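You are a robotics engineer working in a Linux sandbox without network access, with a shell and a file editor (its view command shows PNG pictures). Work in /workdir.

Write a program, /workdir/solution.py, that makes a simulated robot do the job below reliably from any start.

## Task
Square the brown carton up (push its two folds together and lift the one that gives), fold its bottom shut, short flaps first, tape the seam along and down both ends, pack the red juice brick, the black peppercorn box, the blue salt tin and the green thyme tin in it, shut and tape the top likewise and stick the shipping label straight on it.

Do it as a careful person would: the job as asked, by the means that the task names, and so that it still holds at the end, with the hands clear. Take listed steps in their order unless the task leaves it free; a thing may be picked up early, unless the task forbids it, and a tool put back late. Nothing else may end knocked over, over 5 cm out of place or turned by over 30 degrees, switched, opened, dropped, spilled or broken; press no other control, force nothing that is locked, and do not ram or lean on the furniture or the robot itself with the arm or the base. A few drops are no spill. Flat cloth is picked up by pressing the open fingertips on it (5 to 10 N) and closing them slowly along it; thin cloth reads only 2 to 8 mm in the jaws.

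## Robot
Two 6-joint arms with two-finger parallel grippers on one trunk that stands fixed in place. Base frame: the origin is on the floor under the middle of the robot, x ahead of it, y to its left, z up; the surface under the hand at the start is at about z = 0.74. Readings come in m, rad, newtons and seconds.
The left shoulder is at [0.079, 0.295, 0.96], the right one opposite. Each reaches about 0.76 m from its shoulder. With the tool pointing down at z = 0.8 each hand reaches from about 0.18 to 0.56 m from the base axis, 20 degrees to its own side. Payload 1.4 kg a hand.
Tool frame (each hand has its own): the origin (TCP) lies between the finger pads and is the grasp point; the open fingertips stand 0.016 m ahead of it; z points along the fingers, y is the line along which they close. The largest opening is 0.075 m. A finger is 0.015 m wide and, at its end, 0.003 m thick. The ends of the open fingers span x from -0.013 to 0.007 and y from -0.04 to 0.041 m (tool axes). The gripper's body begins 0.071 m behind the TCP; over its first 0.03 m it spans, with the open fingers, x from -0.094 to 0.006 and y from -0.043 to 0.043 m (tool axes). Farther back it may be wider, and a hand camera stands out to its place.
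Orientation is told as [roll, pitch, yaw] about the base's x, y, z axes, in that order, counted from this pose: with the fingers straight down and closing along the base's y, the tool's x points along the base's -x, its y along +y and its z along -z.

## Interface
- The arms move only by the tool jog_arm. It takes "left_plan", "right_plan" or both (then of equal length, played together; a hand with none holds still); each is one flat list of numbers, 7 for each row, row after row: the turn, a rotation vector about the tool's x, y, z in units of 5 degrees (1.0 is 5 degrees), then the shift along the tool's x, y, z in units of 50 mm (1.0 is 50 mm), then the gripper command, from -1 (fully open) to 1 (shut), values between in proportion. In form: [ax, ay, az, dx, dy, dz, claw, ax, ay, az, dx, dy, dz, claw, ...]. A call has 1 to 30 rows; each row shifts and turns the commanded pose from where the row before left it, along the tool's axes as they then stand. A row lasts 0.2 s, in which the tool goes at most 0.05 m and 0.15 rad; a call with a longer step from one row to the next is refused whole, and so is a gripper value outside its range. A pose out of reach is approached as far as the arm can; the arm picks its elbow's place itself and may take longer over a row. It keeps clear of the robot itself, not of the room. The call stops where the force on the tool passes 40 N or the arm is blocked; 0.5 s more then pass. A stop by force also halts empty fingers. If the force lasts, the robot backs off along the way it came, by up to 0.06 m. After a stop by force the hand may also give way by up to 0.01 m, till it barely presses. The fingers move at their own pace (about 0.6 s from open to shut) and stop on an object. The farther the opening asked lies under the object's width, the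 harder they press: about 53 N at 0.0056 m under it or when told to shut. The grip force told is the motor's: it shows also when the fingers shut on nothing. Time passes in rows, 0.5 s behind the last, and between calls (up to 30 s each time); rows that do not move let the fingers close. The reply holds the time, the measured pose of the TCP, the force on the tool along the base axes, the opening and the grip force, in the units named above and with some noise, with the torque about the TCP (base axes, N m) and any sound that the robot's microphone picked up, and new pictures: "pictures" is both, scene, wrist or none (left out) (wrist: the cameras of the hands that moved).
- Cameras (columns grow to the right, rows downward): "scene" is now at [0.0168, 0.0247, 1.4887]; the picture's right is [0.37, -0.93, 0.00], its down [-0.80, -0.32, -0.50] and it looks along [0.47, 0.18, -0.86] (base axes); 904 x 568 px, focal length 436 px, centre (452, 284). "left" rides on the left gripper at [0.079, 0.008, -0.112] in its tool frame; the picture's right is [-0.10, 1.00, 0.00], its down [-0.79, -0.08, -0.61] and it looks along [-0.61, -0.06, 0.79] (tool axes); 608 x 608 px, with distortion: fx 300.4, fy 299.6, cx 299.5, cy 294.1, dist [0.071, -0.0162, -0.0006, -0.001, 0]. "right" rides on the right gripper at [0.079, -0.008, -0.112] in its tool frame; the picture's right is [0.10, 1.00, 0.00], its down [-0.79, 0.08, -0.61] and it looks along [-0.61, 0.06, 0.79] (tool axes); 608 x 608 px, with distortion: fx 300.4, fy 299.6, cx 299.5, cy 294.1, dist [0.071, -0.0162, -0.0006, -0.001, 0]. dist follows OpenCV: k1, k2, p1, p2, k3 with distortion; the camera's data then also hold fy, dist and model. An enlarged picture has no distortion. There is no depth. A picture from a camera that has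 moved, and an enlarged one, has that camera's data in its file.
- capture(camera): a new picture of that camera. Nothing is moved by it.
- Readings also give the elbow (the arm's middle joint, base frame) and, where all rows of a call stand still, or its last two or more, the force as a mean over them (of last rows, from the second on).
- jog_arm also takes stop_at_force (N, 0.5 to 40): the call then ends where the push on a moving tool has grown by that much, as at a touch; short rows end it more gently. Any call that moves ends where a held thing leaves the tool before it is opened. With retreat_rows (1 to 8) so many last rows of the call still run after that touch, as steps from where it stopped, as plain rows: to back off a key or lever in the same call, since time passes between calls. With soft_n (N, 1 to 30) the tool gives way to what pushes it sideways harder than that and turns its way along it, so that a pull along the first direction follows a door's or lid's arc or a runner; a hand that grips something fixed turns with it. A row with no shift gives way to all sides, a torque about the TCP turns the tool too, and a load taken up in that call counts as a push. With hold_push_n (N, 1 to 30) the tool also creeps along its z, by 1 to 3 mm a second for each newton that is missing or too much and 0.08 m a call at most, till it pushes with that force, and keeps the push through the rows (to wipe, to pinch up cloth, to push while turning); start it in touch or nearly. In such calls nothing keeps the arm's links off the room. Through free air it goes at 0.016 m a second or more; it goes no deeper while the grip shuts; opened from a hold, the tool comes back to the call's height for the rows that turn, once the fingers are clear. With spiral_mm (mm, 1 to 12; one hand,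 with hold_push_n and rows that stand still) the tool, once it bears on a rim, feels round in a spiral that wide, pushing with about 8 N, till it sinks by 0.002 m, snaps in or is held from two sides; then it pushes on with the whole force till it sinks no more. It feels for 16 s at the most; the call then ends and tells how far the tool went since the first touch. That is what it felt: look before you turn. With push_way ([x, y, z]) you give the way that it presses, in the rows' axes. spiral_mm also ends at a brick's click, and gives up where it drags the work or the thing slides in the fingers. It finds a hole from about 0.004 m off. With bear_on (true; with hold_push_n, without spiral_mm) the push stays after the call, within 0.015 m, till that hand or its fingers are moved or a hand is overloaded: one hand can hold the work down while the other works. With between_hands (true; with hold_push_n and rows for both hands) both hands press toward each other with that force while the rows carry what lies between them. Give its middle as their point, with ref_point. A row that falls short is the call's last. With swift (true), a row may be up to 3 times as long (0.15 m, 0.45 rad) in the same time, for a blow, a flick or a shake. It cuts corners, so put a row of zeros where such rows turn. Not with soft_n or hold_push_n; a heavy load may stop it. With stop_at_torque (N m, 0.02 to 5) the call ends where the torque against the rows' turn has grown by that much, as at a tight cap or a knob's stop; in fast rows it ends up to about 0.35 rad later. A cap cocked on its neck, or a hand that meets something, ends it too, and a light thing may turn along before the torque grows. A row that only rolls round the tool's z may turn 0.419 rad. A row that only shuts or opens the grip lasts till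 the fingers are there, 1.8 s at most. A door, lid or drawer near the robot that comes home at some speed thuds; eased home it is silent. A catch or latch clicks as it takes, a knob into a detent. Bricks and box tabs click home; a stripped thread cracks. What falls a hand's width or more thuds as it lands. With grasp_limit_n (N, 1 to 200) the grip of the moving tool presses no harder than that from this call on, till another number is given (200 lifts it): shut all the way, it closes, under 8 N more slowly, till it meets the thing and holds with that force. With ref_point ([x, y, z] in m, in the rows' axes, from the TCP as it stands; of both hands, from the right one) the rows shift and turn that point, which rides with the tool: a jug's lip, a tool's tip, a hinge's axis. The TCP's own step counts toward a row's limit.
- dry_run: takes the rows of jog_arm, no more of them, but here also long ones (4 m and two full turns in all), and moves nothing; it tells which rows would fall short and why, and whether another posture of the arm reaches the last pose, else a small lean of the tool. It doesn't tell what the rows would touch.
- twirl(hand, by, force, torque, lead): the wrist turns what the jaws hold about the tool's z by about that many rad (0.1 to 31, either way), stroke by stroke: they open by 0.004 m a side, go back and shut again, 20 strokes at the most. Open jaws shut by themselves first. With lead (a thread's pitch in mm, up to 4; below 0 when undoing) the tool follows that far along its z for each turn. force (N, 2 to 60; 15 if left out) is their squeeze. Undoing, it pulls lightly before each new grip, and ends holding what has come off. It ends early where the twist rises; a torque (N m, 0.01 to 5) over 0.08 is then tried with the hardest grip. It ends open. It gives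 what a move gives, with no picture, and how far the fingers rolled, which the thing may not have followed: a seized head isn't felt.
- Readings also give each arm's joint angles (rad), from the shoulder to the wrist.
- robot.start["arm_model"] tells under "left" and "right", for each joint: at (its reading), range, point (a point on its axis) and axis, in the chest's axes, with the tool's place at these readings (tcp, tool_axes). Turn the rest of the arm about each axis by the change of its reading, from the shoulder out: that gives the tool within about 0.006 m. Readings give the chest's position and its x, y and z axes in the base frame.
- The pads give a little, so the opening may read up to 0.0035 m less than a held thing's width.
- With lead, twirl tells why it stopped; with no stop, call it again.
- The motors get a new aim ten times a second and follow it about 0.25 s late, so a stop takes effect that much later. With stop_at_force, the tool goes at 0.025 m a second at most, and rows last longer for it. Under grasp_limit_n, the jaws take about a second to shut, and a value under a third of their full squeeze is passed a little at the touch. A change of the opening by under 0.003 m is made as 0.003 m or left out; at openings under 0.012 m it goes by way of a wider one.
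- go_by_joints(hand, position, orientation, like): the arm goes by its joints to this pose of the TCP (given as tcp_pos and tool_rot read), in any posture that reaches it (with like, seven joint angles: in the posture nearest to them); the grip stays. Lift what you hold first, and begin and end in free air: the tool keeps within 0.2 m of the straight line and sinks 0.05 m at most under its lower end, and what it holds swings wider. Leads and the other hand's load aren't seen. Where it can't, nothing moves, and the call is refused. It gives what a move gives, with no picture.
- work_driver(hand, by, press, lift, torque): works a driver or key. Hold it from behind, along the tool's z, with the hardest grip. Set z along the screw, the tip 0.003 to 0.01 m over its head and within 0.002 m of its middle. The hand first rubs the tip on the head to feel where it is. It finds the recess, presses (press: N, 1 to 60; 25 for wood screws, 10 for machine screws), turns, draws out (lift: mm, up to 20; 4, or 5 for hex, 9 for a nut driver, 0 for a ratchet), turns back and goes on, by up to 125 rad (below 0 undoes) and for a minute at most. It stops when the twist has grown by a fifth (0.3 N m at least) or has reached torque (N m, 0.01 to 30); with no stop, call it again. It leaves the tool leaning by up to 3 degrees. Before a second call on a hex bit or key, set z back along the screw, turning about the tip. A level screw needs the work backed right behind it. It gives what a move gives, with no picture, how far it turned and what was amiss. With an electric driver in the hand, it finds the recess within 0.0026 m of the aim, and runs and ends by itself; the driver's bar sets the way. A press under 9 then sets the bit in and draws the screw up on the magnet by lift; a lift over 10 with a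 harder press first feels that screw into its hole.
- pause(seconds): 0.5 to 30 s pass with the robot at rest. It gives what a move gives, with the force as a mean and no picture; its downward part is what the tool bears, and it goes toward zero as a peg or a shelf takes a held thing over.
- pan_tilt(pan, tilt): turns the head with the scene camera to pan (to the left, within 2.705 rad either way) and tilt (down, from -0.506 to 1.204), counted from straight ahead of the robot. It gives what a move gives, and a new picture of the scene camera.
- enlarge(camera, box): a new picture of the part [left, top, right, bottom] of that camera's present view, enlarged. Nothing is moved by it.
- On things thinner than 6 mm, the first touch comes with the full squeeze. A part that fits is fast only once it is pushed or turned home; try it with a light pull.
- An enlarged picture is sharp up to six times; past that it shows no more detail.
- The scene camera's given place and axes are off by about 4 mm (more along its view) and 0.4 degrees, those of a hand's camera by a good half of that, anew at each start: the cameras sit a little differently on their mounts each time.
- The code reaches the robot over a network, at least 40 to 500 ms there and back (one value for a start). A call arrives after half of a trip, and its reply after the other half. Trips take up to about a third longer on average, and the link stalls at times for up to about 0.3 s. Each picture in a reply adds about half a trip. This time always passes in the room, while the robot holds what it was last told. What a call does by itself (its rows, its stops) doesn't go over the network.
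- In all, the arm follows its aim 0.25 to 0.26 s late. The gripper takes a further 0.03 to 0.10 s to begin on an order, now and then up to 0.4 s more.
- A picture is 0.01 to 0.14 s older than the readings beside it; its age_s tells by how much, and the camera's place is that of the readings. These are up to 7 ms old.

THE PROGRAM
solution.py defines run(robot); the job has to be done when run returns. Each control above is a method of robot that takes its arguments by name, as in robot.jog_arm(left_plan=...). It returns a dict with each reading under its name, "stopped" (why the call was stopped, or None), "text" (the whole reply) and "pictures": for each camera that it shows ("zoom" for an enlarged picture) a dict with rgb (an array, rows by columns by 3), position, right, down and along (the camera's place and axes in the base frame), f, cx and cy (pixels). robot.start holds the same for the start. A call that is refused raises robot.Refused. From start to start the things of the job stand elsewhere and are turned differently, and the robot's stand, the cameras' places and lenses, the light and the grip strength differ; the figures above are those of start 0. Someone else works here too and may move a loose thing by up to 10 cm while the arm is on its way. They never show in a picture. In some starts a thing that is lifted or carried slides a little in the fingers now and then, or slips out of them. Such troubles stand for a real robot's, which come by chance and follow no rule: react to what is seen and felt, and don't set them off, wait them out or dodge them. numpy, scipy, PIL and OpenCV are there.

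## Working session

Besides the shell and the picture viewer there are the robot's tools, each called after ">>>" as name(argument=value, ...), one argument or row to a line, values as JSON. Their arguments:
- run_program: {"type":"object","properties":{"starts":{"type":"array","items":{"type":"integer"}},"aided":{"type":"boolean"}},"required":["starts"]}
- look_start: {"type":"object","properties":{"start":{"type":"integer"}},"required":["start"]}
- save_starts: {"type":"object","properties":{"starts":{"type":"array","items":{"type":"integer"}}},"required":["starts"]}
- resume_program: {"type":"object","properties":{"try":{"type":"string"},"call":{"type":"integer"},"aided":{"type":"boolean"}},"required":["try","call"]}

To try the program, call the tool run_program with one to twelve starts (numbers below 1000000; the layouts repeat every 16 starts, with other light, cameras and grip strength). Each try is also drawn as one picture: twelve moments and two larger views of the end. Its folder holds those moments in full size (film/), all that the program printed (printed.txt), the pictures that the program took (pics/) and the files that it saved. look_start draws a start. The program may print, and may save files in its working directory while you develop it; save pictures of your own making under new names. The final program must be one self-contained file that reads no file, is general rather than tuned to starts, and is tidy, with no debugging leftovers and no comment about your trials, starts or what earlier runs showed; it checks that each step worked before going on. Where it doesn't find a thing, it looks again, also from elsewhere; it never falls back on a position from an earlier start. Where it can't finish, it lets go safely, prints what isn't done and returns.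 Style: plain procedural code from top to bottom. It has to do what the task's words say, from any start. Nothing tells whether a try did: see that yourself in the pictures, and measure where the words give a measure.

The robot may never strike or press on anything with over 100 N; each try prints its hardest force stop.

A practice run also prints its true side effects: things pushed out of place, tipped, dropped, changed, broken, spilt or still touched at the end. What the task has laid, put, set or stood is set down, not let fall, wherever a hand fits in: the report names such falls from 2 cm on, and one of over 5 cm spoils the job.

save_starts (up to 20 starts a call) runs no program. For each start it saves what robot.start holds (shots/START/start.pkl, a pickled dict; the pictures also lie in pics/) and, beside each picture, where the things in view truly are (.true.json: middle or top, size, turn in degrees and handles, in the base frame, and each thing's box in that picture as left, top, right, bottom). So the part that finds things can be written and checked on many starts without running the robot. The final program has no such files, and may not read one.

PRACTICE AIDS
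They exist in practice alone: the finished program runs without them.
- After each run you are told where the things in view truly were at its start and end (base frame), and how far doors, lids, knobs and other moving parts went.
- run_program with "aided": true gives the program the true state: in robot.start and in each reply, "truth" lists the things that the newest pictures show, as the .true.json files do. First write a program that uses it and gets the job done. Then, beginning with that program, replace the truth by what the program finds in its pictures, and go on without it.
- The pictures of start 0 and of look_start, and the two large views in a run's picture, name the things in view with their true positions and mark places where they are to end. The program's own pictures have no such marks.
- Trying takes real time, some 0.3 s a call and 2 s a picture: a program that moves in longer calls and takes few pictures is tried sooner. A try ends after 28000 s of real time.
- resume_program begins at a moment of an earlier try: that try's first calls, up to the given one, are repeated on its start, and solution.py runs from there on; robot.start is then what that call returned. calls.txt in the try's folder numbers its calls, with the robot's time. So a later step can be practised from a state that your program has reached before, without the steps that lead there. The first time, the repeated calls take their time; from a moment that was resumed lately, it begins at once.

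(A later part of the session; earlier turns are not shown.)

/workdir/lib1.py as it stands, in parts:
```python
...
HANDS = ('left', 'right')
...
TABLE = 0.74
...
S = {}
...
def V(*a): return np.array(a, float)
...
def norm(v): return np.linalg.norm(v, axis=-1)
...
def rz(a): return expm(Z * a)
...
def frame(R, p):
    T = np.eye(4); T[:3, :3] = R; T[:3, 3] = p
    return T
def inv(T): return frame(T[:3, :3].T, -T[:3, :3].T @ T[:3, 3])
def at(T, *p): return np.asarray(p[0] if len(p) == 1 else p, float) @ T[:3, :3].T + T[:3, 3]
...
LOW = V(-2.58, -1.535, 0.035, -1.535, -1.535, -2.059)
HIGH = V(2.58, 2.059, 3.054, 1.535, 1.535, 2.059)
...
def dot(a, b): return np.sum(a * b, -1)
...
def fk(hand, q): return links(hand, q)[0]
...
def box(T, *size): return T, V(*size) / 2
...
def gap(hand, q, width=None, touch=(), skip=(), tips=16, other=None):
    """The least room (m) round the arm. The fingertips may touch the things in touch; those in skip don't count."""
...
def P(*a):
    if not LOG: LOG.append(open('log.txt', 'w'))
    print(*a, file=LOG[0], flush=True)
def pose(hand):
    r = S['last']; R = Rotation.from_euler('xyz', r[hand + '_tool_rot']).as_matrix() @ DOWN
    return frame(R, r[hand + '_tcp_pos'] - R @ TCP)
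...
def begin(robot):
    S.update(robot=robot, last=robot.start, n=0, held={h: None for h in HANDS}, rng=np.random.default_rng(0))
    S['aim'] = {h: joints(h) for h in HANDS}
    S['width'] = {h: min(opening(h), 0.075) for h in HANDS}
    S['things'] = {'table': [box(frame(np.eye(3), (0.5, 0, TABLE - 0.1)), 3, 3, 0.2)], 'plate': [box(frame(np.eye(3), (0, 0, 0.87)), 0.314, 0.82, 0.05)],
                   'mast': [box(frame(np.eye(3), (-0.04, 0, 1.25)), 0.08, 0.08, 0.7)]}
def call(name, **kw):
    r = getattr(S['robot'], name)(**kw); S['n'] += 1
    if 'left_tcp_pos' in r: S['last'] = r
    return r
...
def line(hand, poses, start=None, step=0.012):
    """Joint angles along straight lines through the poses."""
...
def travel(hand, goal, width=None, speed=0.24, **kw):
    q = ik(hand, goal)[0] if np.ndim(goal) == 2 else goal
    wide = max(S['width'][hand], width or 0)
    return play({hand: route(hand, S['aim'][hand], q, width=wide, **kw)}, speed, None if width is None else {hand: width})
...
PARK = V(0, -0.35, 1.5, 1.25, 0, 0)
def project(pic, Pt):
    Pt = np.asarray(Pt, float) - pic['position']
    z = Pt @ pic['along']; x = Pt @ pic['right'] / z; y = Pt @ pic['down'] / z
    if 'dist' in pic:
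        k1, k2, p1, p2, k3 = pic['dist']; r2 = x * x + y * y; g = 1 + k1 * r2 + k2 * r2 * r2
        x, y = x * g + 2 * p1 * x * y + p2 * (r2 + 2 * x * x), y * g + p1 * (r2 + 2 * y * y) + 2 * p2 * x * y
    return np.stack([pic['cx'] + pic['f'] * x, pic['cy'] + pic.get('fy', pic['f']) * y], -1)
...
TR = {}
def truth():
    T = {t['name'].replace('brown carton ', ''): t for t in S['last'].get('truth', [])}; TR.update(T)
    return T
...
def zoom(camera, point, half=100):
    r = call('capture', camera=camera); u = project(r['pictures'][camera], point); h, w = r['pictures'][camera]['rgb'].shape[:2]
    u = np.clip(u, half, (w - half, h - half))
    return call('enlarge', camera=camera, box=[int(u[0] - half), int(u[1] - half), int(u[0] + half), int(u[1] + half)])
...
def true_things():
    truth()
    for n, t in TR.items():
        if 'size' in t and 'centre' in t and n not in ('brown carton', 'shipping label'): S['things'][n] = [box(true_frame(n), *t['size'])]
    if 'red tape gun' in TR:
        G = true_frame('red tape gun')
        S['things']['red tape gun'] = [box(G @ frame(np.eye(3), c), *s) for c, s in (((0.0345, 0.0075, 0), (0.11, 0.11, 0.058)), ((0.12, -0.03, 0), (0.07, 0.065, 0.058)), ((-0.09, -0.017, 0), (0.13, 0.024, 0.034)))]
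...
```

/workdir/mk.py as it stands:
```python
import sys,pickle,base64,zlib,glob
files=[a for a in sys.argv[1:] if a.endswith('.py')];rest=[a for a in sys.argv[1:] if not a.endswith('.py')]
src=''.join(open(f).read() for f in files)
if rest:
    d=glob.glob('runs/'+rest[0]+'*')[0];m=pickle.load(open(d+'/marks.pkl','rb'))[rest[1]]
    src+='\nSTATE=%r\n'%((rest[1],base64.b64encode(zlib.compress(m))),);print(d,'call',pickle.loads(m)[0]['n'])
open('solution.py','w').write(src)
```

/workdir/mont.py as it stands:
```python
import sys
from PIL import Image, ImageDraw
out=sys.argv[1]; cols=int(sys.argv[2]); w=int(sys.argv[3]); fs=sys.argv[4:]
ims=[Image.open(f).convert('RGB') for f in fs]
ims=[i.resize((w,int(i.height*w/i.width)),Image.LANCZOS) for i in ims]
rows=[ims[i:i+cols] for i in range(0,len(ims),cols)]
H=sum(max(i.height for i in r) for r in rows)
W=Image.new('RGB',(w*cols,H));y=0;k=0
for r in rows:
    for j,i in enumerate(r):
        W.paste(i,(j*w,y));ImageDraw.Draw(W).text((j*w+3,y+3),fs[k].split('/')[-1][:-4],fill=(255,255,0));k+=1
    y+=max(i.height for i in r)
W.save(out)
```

View /workdir/start0/pics/000_scene.png

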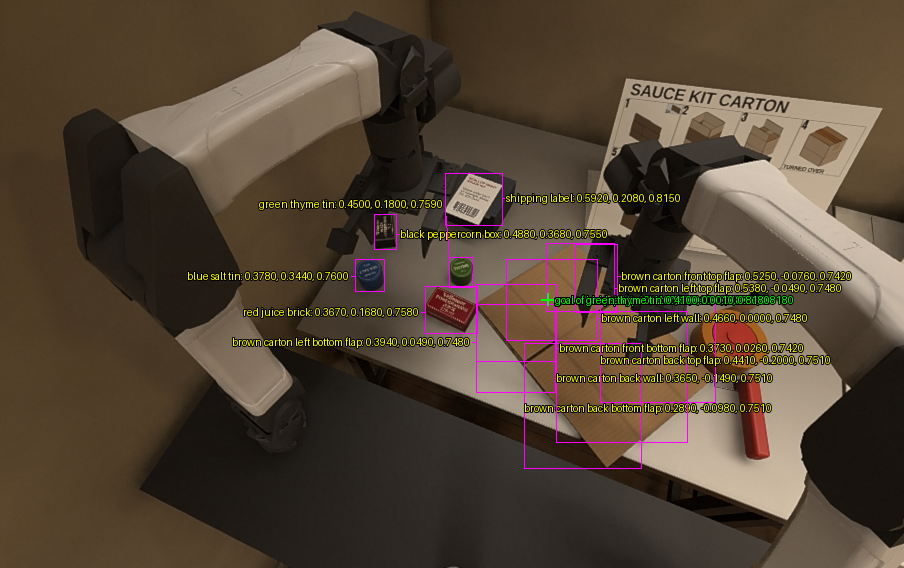

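View /workdir/runs/017_start6/film.png

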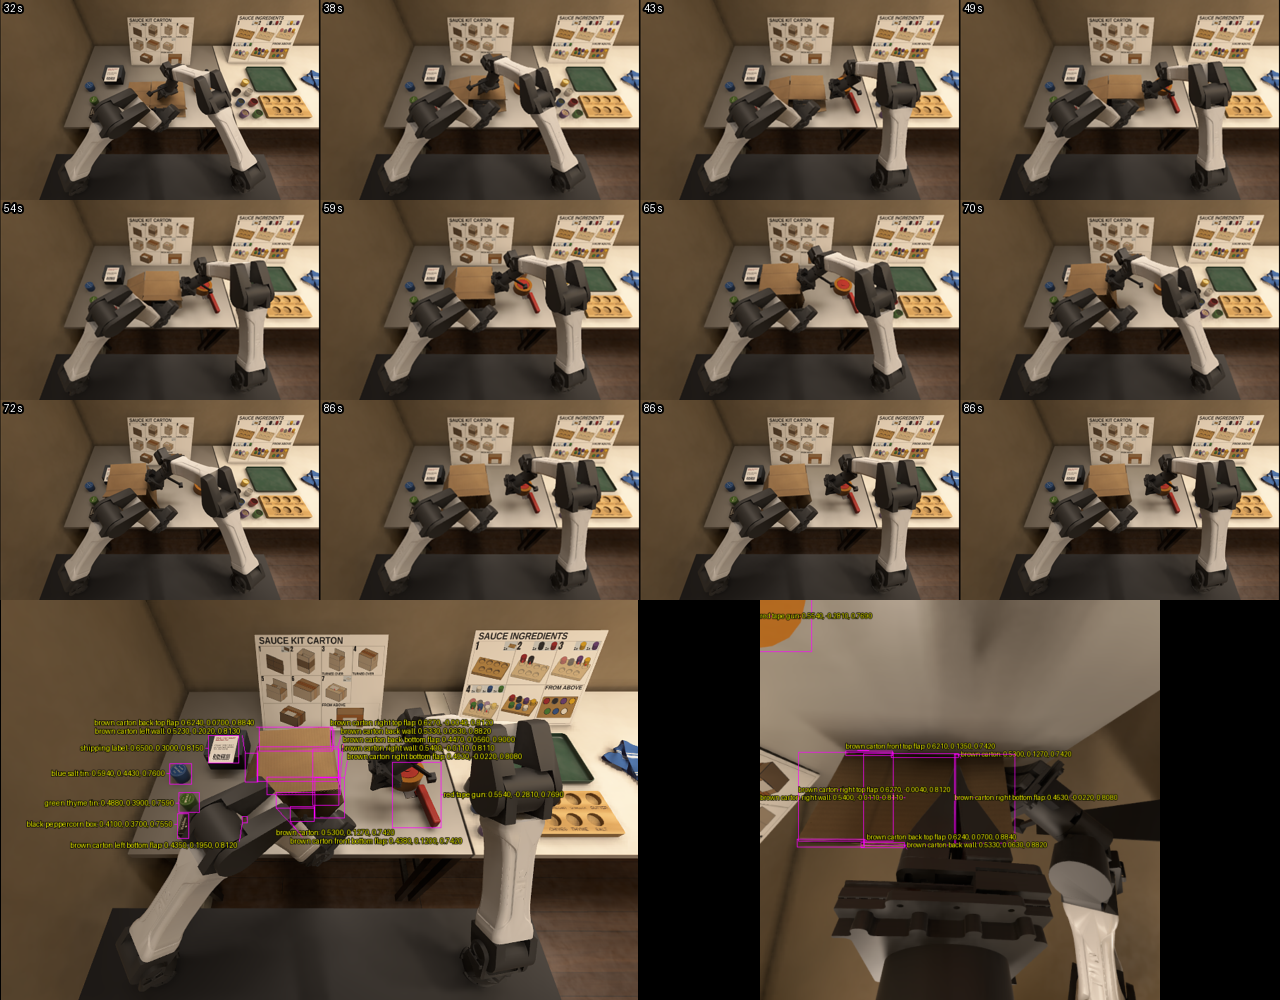

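```bash
cd /workdir; ls runs; ls runs/007_start6/pics runs/00[2-6]*/pics | head -80; cat runs/017_start6/log.txt | grep -v '^#' | tail -40
```

```text
002_start5
003_start5
004_start5
005_start5
006_start7
007_start0
007_start1
007_start10
007_start11
007_start2
007_start3
007_start4
007_start5
007_start6
007_start7
007_start8
007_start9
008_start11
009_start1
010_start6
011_start6
012_start6
013_start6
014_start6
015_start6
016_start6
017_start6
runs/002_start5/pics:
000_left.json
000_left.png
000_right.json
000_right.png
000_scene.json
000_scene.png

runs/003_start5/pics:
000_left.json
000_left.png
000_right.json
000_right.png
000_scene.json
000_scene.png
003_scene.json
003_scene.png
004_zoom.json
004_zoom.png
005_zoom.json
005_zoom.png
006_zoom.json
006_zoom.png
007_zoom.json
007_zoom.png
009_right.json
009_right.png
011_left.json
011_left.png
012_scene.json
012_scene.png

runs/004_start5/pics:
000_left.json
000_left.png
000_right.json
000_right.png
000_scene.json
000_scene.png
002_scene.json
002_scene.png
003_zoom.json
003_zoom.png
004_scene.json
004_scene.png
005_zoom.json
005_zoom.png
009_right.json
009_right.png
011_right.json
011_right.png
014_right.json
014_right.png
019_left.json
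019_left.png
023_right.json
023_right.png

runs/005_start5/pics:
000_left.json
000_left.png
000_right.json
000_right.png
000_scene.json
000_scene.png
004_right.json
004_right.png
005_zoom.json
005_zoom.png
009_right.json
009_right.png
010_zoom.json
010_zoom.png
015_right.json
015_right.png
016_zoom.json
016_zoom.png
020_right.json
020_right.png
021_zoom.json
   T 0.02 ([0.518, 0.103, 0.742], -91.0, 0) bbf:-55.5 btf:0.0 bw:175.4 fbf:-0.0 ftf:0.0 lbf:0.0 ltf:0.0 lw:4.6 rbf:-0.0 rw:4.6
    left [-0.062  -0.0658  0.0009] [ -0.1  -0.2 -15.4]
   T 0.04 ([0.521, 0.102, 0.742], -91.0, 0) bbf:-55.6 btf:0.0 bw:167.6 fbf:-0.0 ftf:0.1 lbf:0.0 ltf:0.0 lw:12.4 rbf:-0.0 rw:12.4
    left [-0.0595 -0.0665  0.008 ] [  1.7   0.3 -16.7]
   T 0.06 ([0.53, 0.099, 0.742], -91.0, 1) bbf:-55.2 btf:0.0 bw:161.4 fbf:-1.9 ftf:0.8 lbf:0.0 ltf:0.0 lw:18.6 rbf:-0.0 rw:18.6
    left [-0.0557 -0.0648  0.0167] [  4.2   0.3 -17.7]
  chose right (45, 90, 270) 0.0325
    right [-0.0323 -0.248   0.0275] [ 1.2  4.  -4.9]
   T B ([0.531, 0.1, 0.742], -91.0, 1) bbf:-55.3 btf:0.0 bw:161.4 fbf:-1.6 ftf:0.8 lbf:0.0 lw:18.6 rbf:-0.0 rw:18.6
   T 15 ([0.533, 0.106, 0.742], -90.0, 0) bbf:-56.2 btf:0.0 bw:161.4 fbf:-0.1 ftf:0.8 lbf:0.0 lw:18.6 rbf:-0.0 rw:18.6
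    right [-0.028  -0.2403  0.0262] [ 0.2  7.5 -5.2]
   T 20 ([0.534, 0.11, 0.742], -90.0, 0) bbf:-54.2 btf:0.0 bw:158.8 fbf:-0.0 ftf:0.8 lbf:0.0 lw:21.2 rbf:-0.0 rw:21.2
    right [-0.0282 -0.2332  0.0345] [-2.7  8.2  0.1]
   T 25 ([0.534, 0.11, 0.742], -90.0, 0) bbf:-37.5 btf:0.0 bw:147.6 fbf:-0.0 ftf:0.8 lbf:0.0 lw:32.4 rbf:-0.0 rw:32.4
    right [-0.0293 -0.2194  0.0604] [-3.4 10.3 -3. ]
   T 30 ([0.534, 0.111, 0.742], -90.0, 1) bbf:-36.9 btf:0.0 bw:146.4 fbf:0.6 ftf:0.8 lbf:0.0 lw:33.6 rbf:-0.0 rw:33.6
    right [-0.033  -0.2172  0.0624] [-4.3  9.4 -3.1]
   T 0 ([0.536, 0.117, 0.745], -91.0, 3) bbf:-30.5 btf:0.0 bw:146.5 fbf:3.0 ftf:0.8 lbf:-0.8 lw:33.5 rbf:1.4 rw:33.5
    left [-0.084  -0.0455 -0.0066] [  2.   -1.5 -15.6]
   T 45 ([0.536, 0.118, 0.745], -91.0, 3) bbf:-30.5 btf:0.0 bw:137.8 fbf:3.5 ftf:0.8 lbf:-0.8 lw:42.2 rbf:1.4 rw:42.2
    right [-0.0396 -0.1972  0.0825] [-3.2  6.3 -1. ]
   T 60 ([0.532, 0.125, 0.743], -89.0, 2) bbf:-30.4 btf:0.0 bw:127.6 fbf:1.8 ftf:0.8 lbf:-0.8 ltf:0.0 lw:52.4 rbf:-2.0 rw:52.4
    right [-0.0336 -0.1729  0.1019] [-5.6  6.6  3.7]
   T 75 ([0.53, 0.129, 0.743], -87.0, 1) bbf:-30.4 btf:0.0 bw:104.8 fbf:1.3 ftf:0.8 lbf:-0.8 ltf:1.7 lw:75.2 rbf:-11.9 rw:75.2
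    right [-0.0485 -0.1194  0.1366] [-2.1  1.  -1.4]
   T 90 ([0.53, 0.129, 0.742], -87.0, 0) bbf:-30.4 btf:0.0 bw:99.1 fbf:-0.0 ftf:0.8 lbf:-0.8 ltf:2.5 lw:80.9 rbf:-12.7 rw:80.9
    right [-0.0416 -0.1051  0.124 ] [ 0.6  3.6 -4.5]
   T 100 ([0.53, 0.129, 0.742], -87.0, 0) bbf:-30.4 btf:0.0 bw:90.5 fbf:-0.0 ftf:0.8 lbf:-0.8 ltf:3.1 lw:89.5 rbf:-15.8 rw:89.5
    right [-0.0377 -0.0833  0.1172] [ 1.2  2.8 -2. ]
   T 110 ([0.53, 0.129, 0.742], -87.0, 0) bbf:-30.4 btf:0.0 bw:83.8 fbf:-0.0 ftf:0.8 lbf:-0.8 ltf:11.7 lw:96.2 rbf:-17.7 rw:96.2
    right [-0.028  -0.0673  0.1185] [-0.1  7.  -2.3]
   T 120 ([0.531, 0.127, 0.742], -87.0, 0) bbf:-30.4 btf:-6.3 bw:71.8 fbf:-0.0 ftf:0.8 lbf:-0.8 ltf:25.2 lw:108.2 rbf:-18.9 rw:108.2
    right [-0.0299 -0.0462  0.1107] [-0.7 10.7 -4.2]
   T  ([0.531, 0.127, 0.742], -87.0, 0) bbf:-30.4 btf:-6.3 bw:71.8 fbf:-0.0 ftf:0.8 lbf:-0.8 ltf:25.2 lw:108.2 rbf:-18.9 rw:108.2
   T released ([0.53, 0.128, 0.743], -85.0, 1) bbf:-30.3 bw:115.0 fbf:0.8 ftf:-2.0 lbf:-0.8 lw:65.0 rbf:-6.9 rtf:-0.0 rw:65.0
   T later ([0.53, 0.127, 0.742], -85.0, 1) bbf:-30.3 bw:115.5 fbf:0.8 ftf:-1.9 lbf:-0.8 lw:64.5 rbf:-6.7 rtf:-0.0 rw:64.5
MARK squared 55
```

```bash
cd /workdir; ls runs/005_start5/pics runs/006_start7/pics | grep png; python mont.py v/a.png 3 500 runs/005_start5/pics/005_zoom.png runs/005_start5/pics/010_zoom.png runs/005_start5/pics/016_zoom.png runs/005_start5/pics/021_zoom.png runs/003_start5/pics/005_zoom.png runs/003_start5/pics/004_zoom.png; cat t2.py
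```

```text
000_left.png
000_right.png
000_scene.png
004_right.png
005_zoom.png
009_right.png
010_zoom.png
015_right.png
016_zoom.png
020_right.png
021_zoom.png
027_left.png
028_zoom.png
030_left.png
031_zoom.png
034_left.png
035_zoom.png
000_left.png
000_right.png
000_scene.png
001_scene.png
011_scene.png
013_scene.png
015_scene.png
017_scene.png
019_scene.png
021_scene.png
023_scene.png
025_scene.png
027_scene.png
029_scene.png
031_scene.png
033_scene.png
035_scene.png
exec(open('dv.py').read());exec(open('body.py').read())
ROLLER=V(0.1415,-0.0505,0)
def grasp(g,flip,xg):
    z=V(np.sin(g),0,-np.cos(g));return V(xg,-0.017,0),axes(z,V(1 if flip else -1,0,0))
def gun_pose(r,t,beta):
    x=-np.sin(beta)*t-np.cos(beta)*UP;y=-np.cos(beta)*t+np.sin(beta)*UP
    G=np.column_stack([x,y,np.cross(x,y)]);return r-G@ROLLER,G
def platec(B):
    d=np.maximum(np.abs(B[:,:3]-V(0,0,0.87))-V(0.157,0.41,0.025),0);return (np.linalg.norm(d,axis=1)-B[:,3])[3:].min()
def test(hand,g,flip,c,psi,top,b0=5,b1=50):
    t=V(np.cos(psi),np.sin(psi),0);gp,gR=grasp(g,flip,-0.06);m=9
    for s,z,b in ((-0.117,-0.05,b0),(-0.117,0.012,b0),(0,0.012,25),(0.117,0.012,b1),(0.117,-0.06,b1),(0.13,-0.07,15)):
        o,G=gun_pose(V(*c,top+z)+s*t,t,b*D);q,mm=ik(hand,o+G@gp,G@gR);m=min(m,mm)
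        if m<0: return m
        m=min(m,platec(arm_balls(hand,q))*5)
    return m
for flip in (0,1):
  for g in (-40,-20,0,20,40,55,70):
    for top in (0.846,0.921):
        best=[]
        for psi in range(-180,180,15):
            b=max((test('right',g*D,flip,(x,y),psi*D,top),x,y) for x in (0.3,0.35,0.4,0.45,0.5) for y in (-0.2,-0.1,0,0.1))
            if b[0]>0.03: best.append('%d:%.2f(%.2f,%.1f)'%(psi,*b))
        print('flip',flip,'g',g,'top',top,' '.join(best))
```

View /workdir/v/a.png

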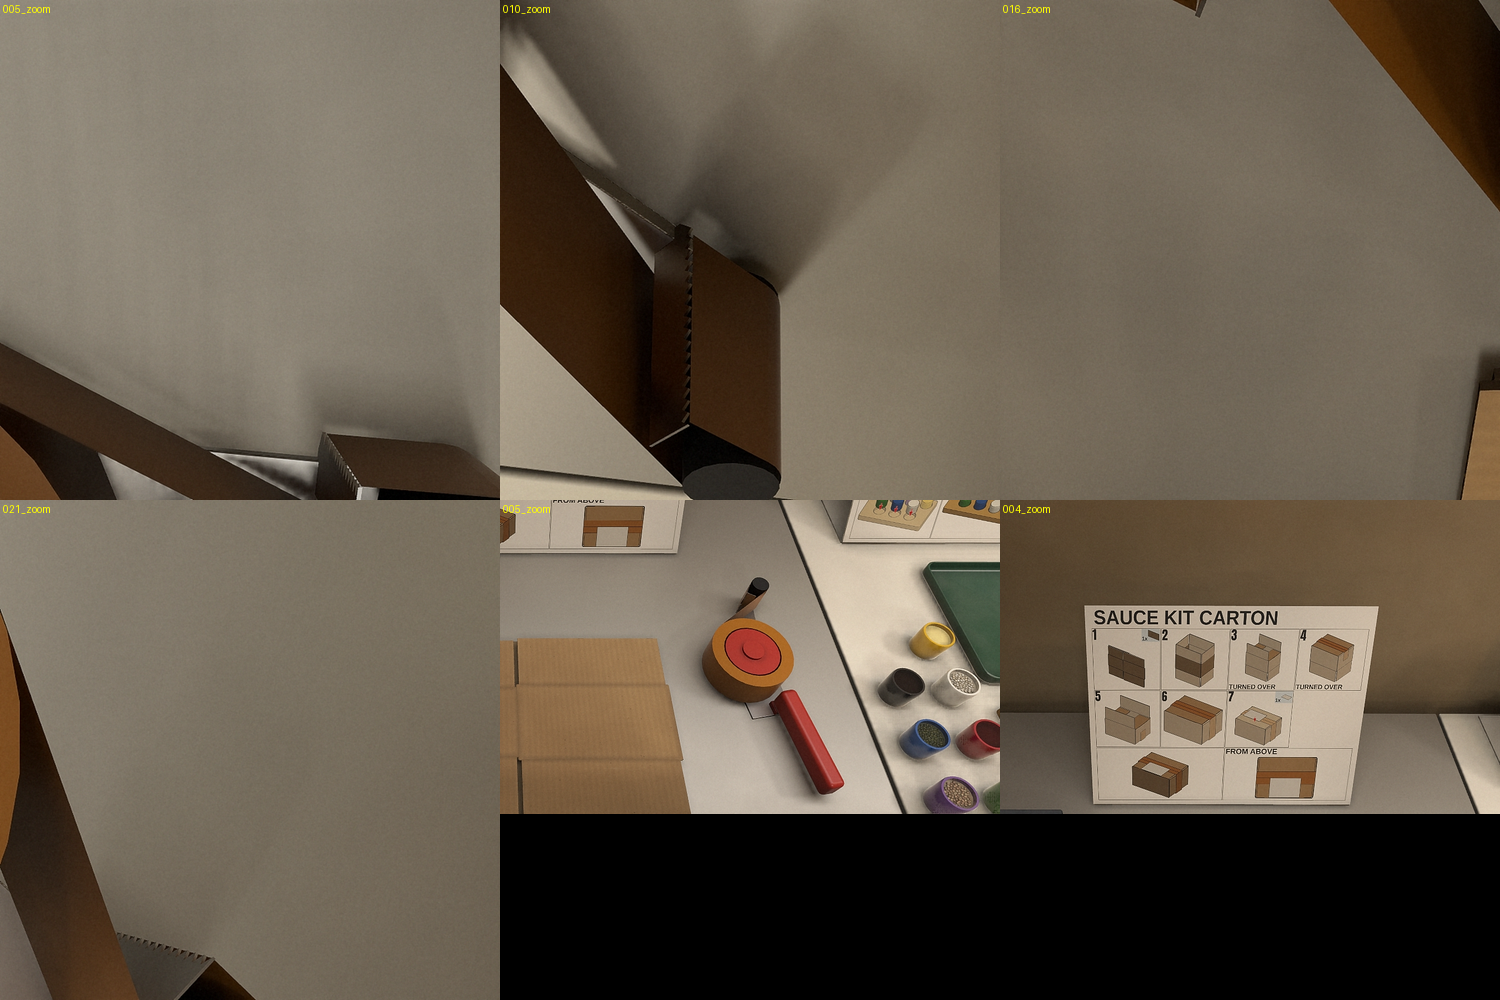

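```bash
cd /workdir; ls runs/007_start0/pics; python mont.py v/a.png 3 600 $(for i in 0 1 2 3 4 5 6 7 8 9 10 11; do ls runs/007_start$i/pics/*scene.png | sed -n 3p; done)
```

```text
000_left.json
000_left.png
000_right.json
000_right.png
000_scene.json
000_scene.png
001_left.json
001_left.png
001_right.json
001_right.png
002_scene.json
002_scene.png
003_scene.json
003_scene.png
004_scene.json
004_scene.png
```

View /workdir/v/a.png

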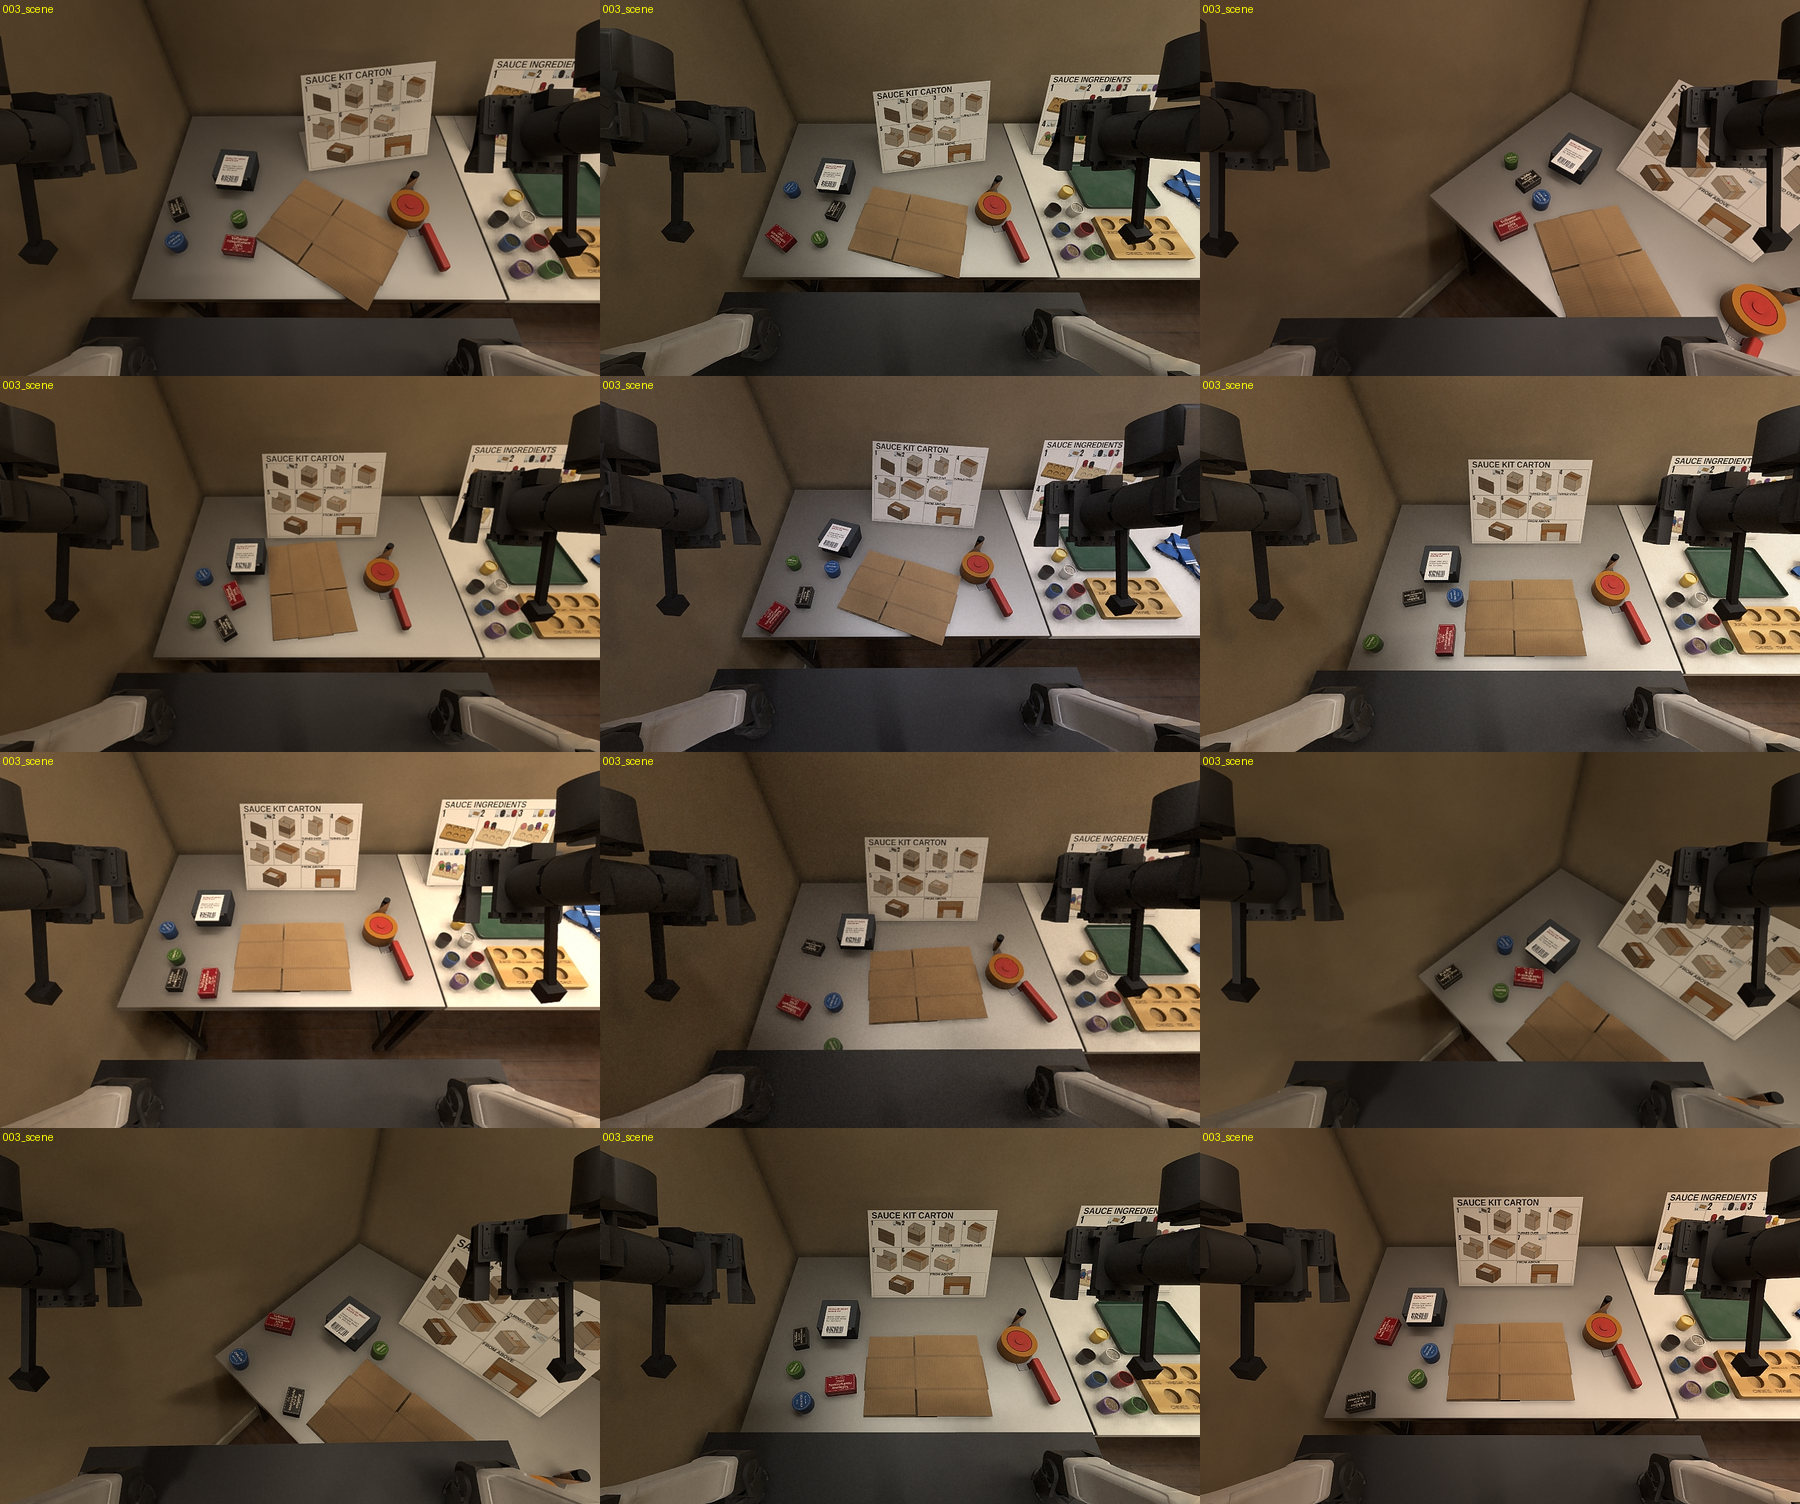

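```bash
cd /workdir; cat > x4.py <<'E'
def run(robot):
    begin(robot);truth()
    rng=np.random.default_rng(1);data=[]
    mount={}
    for h in HANDS:
        p=robot.start['pictures'][h];mount[h]=inv(pose(h))@frame(np.column_stack([p['right'],p['down'],p['along']]),p['position'])
    for h in HANDS: travel(h,PARK+V(0.3 if h=='left' else -0.3,0,0,0,0,0))
    call('pan_tilt',pan=0,tilt=1.0);true_things()
    C=frame(rz((TR['brown carton']['yaw']+90)*D),(*TR['brown carton']['centre'][:2],TABLE));c=at(C,0,-0.075,0)
    S['things']['walls']=[box(frame(np.eye(3),(0.5,0.62,1)),3,0.3,2),box(frame(np.eye(3),(c[0]+0.35,0,0.9)),0.3,3,0.4)]
    zoom('scene',c,150)
    for h in HANDS:
        Q=rng.uniform(LOW+V(1.2,0.9,0.6,0.1,0.15,0.1),HIGH-V(1.2,0.6,0.3,0.1,0.15,0.1),(400000,6))
        T=fk(h,Q)@mount[h];v=c-T[:,:3,3];d=norm(v)
        ok=(d>0.27)&(d<0.42)&(dot(v/d[:,None],T[:,:3,2])>np.cos(22*D))&(-v[:,2]/d>0.6)&(dot(v/d[:,None],T[:,:3,1])<0.1)
        Q=Q[ok];Q=Q[gap(h,Q)>0.06];P(h,len(Q))
        pick=[Q[0]]
        while len(pick)<22: pick.append(Q[np.min([norm((Q-p)*V(2,2,2,1,1,0.7)) for p in pick],0).argmax()])
        while pick:
            i=np.argmin([norm(p-S['aim'][h]) for p in pick]);q=pick.pop(i)
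            travel(h,q,room=0.05);r=call('capture',camera=h)
            p=dict(r['pictures'][h]);data.append((h,p,pose(h),S['last'][h+'_joint angles'] if h+'_joint angles' in S['last'] else None,q))
        travel(h,PARK+V(0.3 if h=='left' else -0.3,0,0,0,0,0))
    pickle.dump((data,mount,C,list(S['last'].keys())),open('cal.pkl','wb'))
E
python mk.py lib1.py x4.py; cat mock.py | head -40; time python mock.py 6 | tail -3; head -5 log.txt
```

```text
import sys,pickle,json,numpy as np,os,copy
src=open('solution.py').read();G={'__name__':'sol'};exec(src,G)
from scipy.spatial.transform import Rotation as Rot
s=int(sys.argv[1])
class Mock:
    class Refused(Exception): pass
    def __init__(self):
        self.start=pickle.load(open(f'shots/{s}/start.pkl','rb'));T={}
        f=f'runs/007_start{s}/truth.pkl'
        if os.path.exists(f):
            for l in pickle.load(open(f,'rb')):
                for t in (l if isinstance(l,list) else l['truth']): T[t['name']]=t
        for c in ['scene','left','right']:
            for t in json.load(open(f'shots/{s}/pics/000_{c}.true.json'))['things']: T[t['name']]=t
        self.start['truth']=list(T.values());self.start['stopped']=None;self.start['text']=''
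        for p in self.start['pictures'].values():
            for k in ('position','right','down','along'): p[k]=np.array(p[k])
        self.r=dict(self.start);self.worst=1
    def jog_arm(self,**kw):
        r=dict(self.r)
        for h in ('left','right'):
            if h+'_plan' in kw:
                rows=np.reshape(kw[h+'_plan'],(-1,7));p=np.array(r[h+'_tcp_pos']);R=Rot.from_euler('xyz',r[h+'_tool_rot']).as_matrix()@G['DOWN']
                assert np.linalg.norm(rows[:,:3],axis=1).max()*5*np.pi/180<=0.15 and np.linalg.norm(rows[:,3:6],axis=1).max()<=1,rows
                for w in rows: p=p+R@w[3:6]*0.05;R=R@G['expm'](w[:3]*5*np.pi/180)
                r[h+'_tcp_pos']=p;r[h+'_tool_rot']=Rot.from_matrix(R@G['DOWN']).as_euler('xyz');r[h+'_opening']=(1-rows[-1,6])*0.0375
        r['t']+=0.2*len(rows)+0.7;self.r=r;return r
    def __getattr__(self,n):
        def f(**kw):
            r=dict(self.r);r['pictures']=dict(self.start['pictures'],zoom=self.start['pictures']['scene']);return r
        return f
G['run'](Mock())
#1 t=1.9 l p=[0.3172 0.3796 1.1441] F=[ 0.  0. -0.] o=0.0750 
#2 t=4.8 r p=[ 0.3172 -0.3796  1.1441] F=[ 0. -0. -0.] o=0.0750 
left 693
#6 t=7.5 l p=[0.3689 0.0631 0.9349] F=[ 0. -0. -0.] o=0.0750 
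#8 t=10.2 l p=[0.4104 0.1317 0.858 ] F=[0. 0. 0.] o=0.0750 
real	0m2.595s
user	0m1.933s
sys	0m0.605s
```

>>> run_program(
  starts=[6,27,21],
  aided=true,
)

```text
start 6: the program ran to its end; ended at 134 s after 95 calls; force stops 0; side effects: none; picture: runs/018_start6/film.png
truly, at the start (base frame, m): brown carton middle [0.505, 0.1, 0.742], turned -90.0 degrees; red juice brick middle [0.398, 0.269, 0.758], turned 2.0 degrees; brown carton inside top [0.458, 0.1, 0.818], turned -90.0 degrees; black peppercorn box middle [0.41, 0.37, 0.755], turned 0.0 degrees; blue salt tin middle [0.594, 0.443, 0.76], turned -133.0 degrees; green thyme tin middle [0.488, 0.39, 0.759], turned -179.0 degrees; shipping label middle [0.65, 0.3, 0.815], turned -90.0 degrees; brown carton back bottom flap middle [0.414, -0.05, 0.751], turned to 0.0 degrees (shut 90.0, open 0.0); brown carton front bottom flap middle [0.414, 0.1, 0.742], turned to 0.0 degrees (shut 90.0, open 0.0); brown carton left bottom flap middle [0.418, 0.13, 0.748], turned to 0.0 degrees (shut 90.0, open 0.0); brown carton right bottom flap middle [0.418, -0.08, 0.744], turned to -0.0 degrees (shut 90.0, open 0.0); brown carton back wall middle [0.505, -0.05, 0.751], turned to 178.0 degrees (shut 90.0, open 0.0); brown carton left wall middle [0.505, 0.13, 0.748], turned to 2.0 degrees (shut 90.0, open 0.0); brown carton back top flap middle [0.596, -0.05, 0.751], turned to 0.0 degrees (shut 90.0, open 0.0); brown carton left top flap middle [0.592, 0.13, 0.748], turned to 0.0 degrees (shut 90.0, open 0.0); brown carton front top flap middle [0.596, 0.1, 0.742], turned to 0.0 degrees (shut 90.0, open 0.0)
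truly, at the end (base frame, m): brown carton middle [0.505, 0.1, 0.742], turned -90.0 degrees; red juice brick middle [0.398, 0.269, 0.758], turned 2.0 degrees; brown carton inside top [0.458, 0.1, 0.818], turned -90.0 degrees; black peppercorn box middle [0.41, 0.37, 0.755], turned 0.0 degrees; blue salt tin middle [0.594, 0.443, 0.76], turned -133.0 degrees; green thyme tin middle [0.488, 0.39, 0.759], turned -179.0 degrees; shipping label middle [0.65, 0.3, 0.815], turned -90.0 degrees; purple shallot pot middle [0.4, -0.47, 0.76], turned 90.0 degrees; blue thyme pot middle [0.475, -0.47, 0.76], turned 90.0 degrees; green chives pot middle [0.4, -0.545, 0.76], turned 90.0 degrees
truly, parts that move: brown carton back bottom flap turns from 90 (shut) to 0 (open) degrees: 0 at the start, 0 to 0 on the way, 0 at the end; brown carton front bottom flap turns from 90 (shut) to 0 (open) degrees: 0 at the start, 0 to 0 on the way, 0 at the end; brown carton left bottom flap turns from 90 (shut) to 0 (open) degrees: 0 at the start, 0 to 0 on the way, 0 at the end; brown carton right bottom flap turns from 90 (shut) to 0 (open) degrees: -0 at the start, -0 to -0 on the way, -0 at the end; brown carton back wall turns from 90 (shut) to 0 (open) degrees: 178 at the start, 178 to 178 on the way, 178 at the end; brown carton left wall turns from 90 (shut) to 0 (open) degrees: 2 at the start, 2 to 2 on the way, 2 at the end; brown carton back top flap turns from 90 (shut) to 0 (open) degrees: 0 at the start, 0 to 0 on the way, 0 at the end; brown carton left top flap turns from 90 (shut) to 0 (open) degrees: 0 at the start, 0 to 0 on the way, 0 at the end

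start 27: the program ran to its end; ended at 125 s after 95 calls; force stops 0; side effects: none; picture: runs/018_start27/film.png
truly, at the start (base frame, m): brown carton middle [0.405, 0.05, 0.742], turned -90.0 degrees; red juice brick middle [0.497, 0.362, 0.758], turned -11.0 degrees; brown carton inside top [0.358, 0.05, 0.818], turned -90.0 degrees; black peppercorn box middle [0.27, 0.383, 0.755], turned 103.0 degrees; blue salt tin middle [0.415, 0.213, 0.76], turned -22.0 degrees; green thyme tin middle [0.334, 0.237, 0.759], turned -35.0 degrees; shipping label middle [0.55, 0.25, 0.815], turned -90.0 degrees; brown carton back bottom flap middle [0.314, -0.1, 0.751], turned to 0.0 degrees (shut 90.0, open 0.0); brown carton front bottom flap middle [0.314, 0.05, 0.742], turned to 0.0 degrees (shut 90.0, open 0.0); brown carton left bottom flap middle [0.318, 0.08, 0.748], turned to 0.0 degrees (shut 90.0, open 0.0); brown carton back wall middle [0.405, -0.1, 0.751], turned to 178.0 degrees (shut 90.0, open 0.0); brown carton left wall middle [0.405, 0.08, 0.748], turned to 2.0 degrees (shut 90.0, open 0.0); brown carton back top flap middle [0.496, -0.1, 0.751], turned to 0.0 degrees (shut 90.0, open 0.0); brown carton front top flap middle [0.496, 0.05, 0.742], turned to 0.0 degrees (shut 90.0, open 0.0); brown carton left top flap middle [0.492, 0.08, 0.748], turned to 0.0 degrees (shut 90.0, open 0.0); label feeder middle [0.576, 0.25, 0.777], turned -90.0 degrees
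truly, at the end (base frame, m): brown carton middle [0.405, 0.05, 0.742], turned -90.0 degrees; red juice brick middle [0.497, 0.362, 0.758], turned -11.0 degrees; brown carton inside top [0.358, 0.05, 0.818], turned -90.0 degrees; black peppercorn box middle [0.27, 0.383, 0.755], turned 103.0 degrees; blue salt tin middle [0.415, 0.213, 0.76], turned -22.0 degrees; green thyme tin middle [0.334, 0.237, 0.759], turned -35.0 degrees; shipping label middle [0.55, 0.25, 0.815], turned -90.0 degrees; purple shallot pot middle [0.3, -0.52, 0.76], turned 90.0 degrees; blue thyme pot middle [0.375, -0.52, 0.76], turned 90.0 degrees; red tape gun middle [0.454, -0.331, 0.769], turned 10.0 degrees; black vinegar pot middle [0.45, -0.52, 0.76], turned 90.0 degrees; green chives pot middle [0.3, -0.595, 0.76], turned 90.0 degrees
truly, parts that move: brown carton back bottom flap turns from 90 (shut) to 0 (open) degrees: 0 at the start, 0 to 0 on the way, 0 at the end; brown carton front bottom flap turns from 90 (shut) to 0 (open) degrees: 0 at the start, 0 to 0 on the way, 0 at the end; brown carton left bottom flap turns from 90 (shut) to 0 (open) degrees: 0 at the start, 0 to 0 on the way, 0 at the end; brown carton back wall turns from 90 (shut) to 0 (open) degrees: 178 at the start, 178 to 178 on the way, 178 at the end; brown carton left wall turns from 90 (shut) to 0 (open) degrees: 2 at the start, 2 to 2 on the way, 2 at the end; brown carton back top flap turns from 90 (shut) to 0 (open) degrees: 0 at the start, 0 to 0 on the way, 0 at the end; brown carton front top flap turns from 90 (shut) to 0 (open) degrees: 0 at the start, 0 to 0 on the way, 0 at the end; brown carton left top flap turns from 90 (shut) to 0 (open) degrees: 0 at the start, 0 to 0 on the way, 0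 at the end

start 21: the program ran to its end; ended at 131 s after 95 calls; force stops 0; side effects: none; picture: runs/018_start21/film.png
truly, at the start (base frame, m): brown carton middle [0.355, 0.0, 0.742], turned -90.0 degrees; red juice brick middle [0.269, 0.156, 0.758], turned -179.0 degrees; brown carton inside top [0.308, 0.0, 0.818], turned -90.0 degrees; black peppercorn box middle [0.411, 0.278, 0.755], turned 103.0 degrees; blue salt tin middle [0.408, 0.142, 0.76], turned 12.0 degrees; green thyme tin middle [0.258, 0.366, 0.759], turned -17.0 degrees; shipping label middle [0.5, 0.2, 0.815], turned -90.0 degrees; brown carton front bottom flap middle [0.264, 0.0, 0.742], turned to 0.0 degrees (shut 90.0, open 0.0); brown carton left bottom flap middle [0.268, 0.03, 0.748], turned to 0.0 degrees (shut 90.0, open 0.0); brown carton back bottom flap middle [0.264, -0.15, 0.751], turned to 0.0 degrees (shut 90.0, open 0.0); brown carton left wall middle [0.355, 0.03, 0.748], turned to 2.0 degrees (shut 90.0, open 0.0); brown carton back wall middle [0.355, -0.15, 0.751], turned to 178.0 degrees (shut 90.0, open 0.0); brown carton left top flap middle [0.442, 0.03, 0.748], turned to 0.0 degrees (shut 90.0, open 0.0); brown carton front top flap middle [0.446, 0.0, 0.742], turned to 0.0 degrees (shut 90.0, open 0.0); brown carton back top flap middle [0.446, -0.15, 0.751], turned to 0.0 degrees (shut 90.0, open 0.0); label feeder middle [0.526, 0.2, 0.777], turned -90.0 degrees
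truly, at the end (base frame, m): brown carton middle [0.355, 0.0, 0.742], turned -90.0 degrees; red juice brick middle [0.269, 0.156, 0.758], turned -179.0 degrees; brown carton inside top [0.308, 0.0, 0.818], turned -90.0 degrees; black peppercorn box middle [0.411, 0.278, 0.755], turned 103.0 degrees; blue salt tin middle [0.408, 0.142, 0.76], turned 12.0 degrees; green thyme tin middle [0.258, 0.366, 0.759], turned -17.0 degrees; shipping label middle [0.5, 0.2, 0.815], turned -90.0 degrees; red tape gun middle [0.404, -0.381, 0.769], turned 10.0 degrees; blue thyme pot middle [0.325, -0.57, 0.76], turned 90.0 degrees; purple shallot pot middle [0.25, -0.57, 0.76], turned 90.0 degrees
truly, parts that move: brown carton front bottom flap turns from 90 (shut) to 0 (open) degrees: 0 at the start, 0 to 0 on the way, 0 at the end; brown carton left bottom flap turns from 90 (shut) to 0 (open) degrees: 0 at the start, 0 to 0 on the way, 0 at the end; brown carton back bottom flap turns from 90 (shut) to 0 (open) degrees: 0 at the start, 0 to 0 on the way, 0 at the end; brown carton left wall turns from 90 (shut) to 0 (open) degrees: 2 at the start, 2 to 2 on the way, 2 at the end; brown carton back wall turns from 90 (shut) to 0 (open) degrees: 178 at the start, 178 to 178 on the way, 178 at the end; brown carton left top flap turns from 90 (shut) to 0 (open) degrees: 0 at the start, 0 to 0 on the way, 0 at the end; brown carton front top flap turns from 90 (shut) to 0 (open) degrees: 0 at the start, 0 to 0 on the way, 0 at the end; brown carton back top flap turns from 90 (shut) to 0 (open) degrees: 0 at the start, 0 to 0 on the way, 0 at the end
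```

```bash
cd /workdir; cat > dv.py <<'E'
import json,glob,sys
exec(open('/workdir/lib1.py').read())
def load(f):
    p=json.load(open(f[:-4]+'.json'))
    p={k:(np.array(v) if isinstance(v,list) else v) for k,v in p.items()}
    p['rgb']=cv2.imread(f)[:,:,::-1].copy(); return p
def ray(pic,uv):
    uv=np.asarray(uv,float)
    x=(uv[...,0]-pic['cx'])/pic['f'];y=(uv[...,1]-pic['cy'])/pic.get('fy',pic['f'])
    if 'dist' in pic:
        xy=cv2.undistortPoints(np.stack([x,y],-1).reshape(-1,1,2),np.eye(3),np.array(pic['dist'],float)).reshape(uv.shape);x,y=xy[...,0],xy[...,1]
    return pic['along']+x[...,None]*pic['right']+y[...,None]*pic['down']
def onplane(pic,uv,z):
    d=ray(pic,uv);return pic['position']+d*((z-pic['position'][2])/d[...,2])[...,None]
def rect(pic,o,ex,ey,w,h,res,grid=0.02):
    a,b=np.meshgrid((np.arange(w)-w/2)*res,-(np.arange(h)-h/2)*res)
    u=project(pic,o+a[...,None]*ex+b[...,None]*ey).astype(np.float32)
    im=cv2.remap(pic['rgb'],u[...,0],u[...,1],cv2.INTER_CUBIC)
    if grid:
        ov=im.copy()
        for k in range(-30,31):
            c=(0,255,255) if k else (255,255,0)
            cv2.line(ov,(int(w/2+k*grid/res),0),(int(w/2+k*grid/res),h),c,1);cv2.line(ov,(0,int(h/2+k*grid/res)),(w,int(h/2+k*grid/res)),c,1)
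        im=cv2.addWeighted(im,.75,ov,.25,0)
    return im
def save(f,im): cv2.imwrite(f,np.ascontiguousarray(im[:,:,::-1]))
def grid(ims,cols,w):
    ims=[cv2.resize(i,(w,int(w*ims[0].shape[0]/ims[0].shape[1])),interpolation=cv2.INTER_AREA) for i in ims]
    ims+=[ims[0]*0]*(-len(ims)%cols)
    return np.vstack([np.hstack(ims[i:i+cols]) for i in range(0,len(ims),cols)])
E
cat > t4.py <<'E'
exec(open('dv.py').read())
data,mount,C,keys=pickle.load(open('runs/018_start6/cal.pkl','rb'));print(keys,mount)
out=[(-.1285,.105),(.1285,.105),(.1285,-.255),(-.1285,-.255)]
ims=[]
for h,p,T,j,q in data[::3][:12]:
    im=p['rgb'].copy()
    for a,b in zip(out,out[1:]+out[:1]):
        pts=at(C,np.linspace((*a,0.007),(*b,0.007),30));cv2.polylines(im,[project(p,pts).astype(np.int32)],False,(0,255,255),1)
    ims.append(im)
save('v/a.png',grid(ims,4,380))
z=load(glob.glob('runs/018_start6/pics/*zoom.png')[0]);save('v/b.png',rect(z,at(C,0,-0.075,0.009),-C[:3,1],C[:3,0],1000,750,0.0004,0))
E
python t4.py
```

```text
['stopped', 'text', 't', 'left_tcp_pos', 'left_tool_rot', 'left_ft_force', 'left_moment', 'left_opening', 'left_finger_force', 'left_joint angles', 'left_elbow', 'right_tcp_pos', 'right_tool_rot', 'right_ft_force', 'right_moment', 'right_opening', 'right_finger_force', 'right_joint angles', 'right_elbow', "right joints allow a turn about the tool's z of", 'chest position', 'chest axes', 'head pan, tilt', 'truth', 'pictures'] {'left': array([[-0.0981, -0.7876, -0.6084,  0.0796],
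       [ 0.9952, -0.0789, -0.0583,  0.0068],
       [-0.0021, -0.6111,  0.7915, -0.1286],
       [ 0.    ,  0.    ,  0.    ,  1.    ]]), 'right': array([[ 0.0969, -0.7875, -0.6086,  0.0799],
       [ 0.9953,  0.0752,  0.0612, -0.0081],
       [-0.0025, -0.6117,  0.7911, -0.128 ],
       [ 0.    ,  0.    ,  0.    ,  1.    ]])}
```

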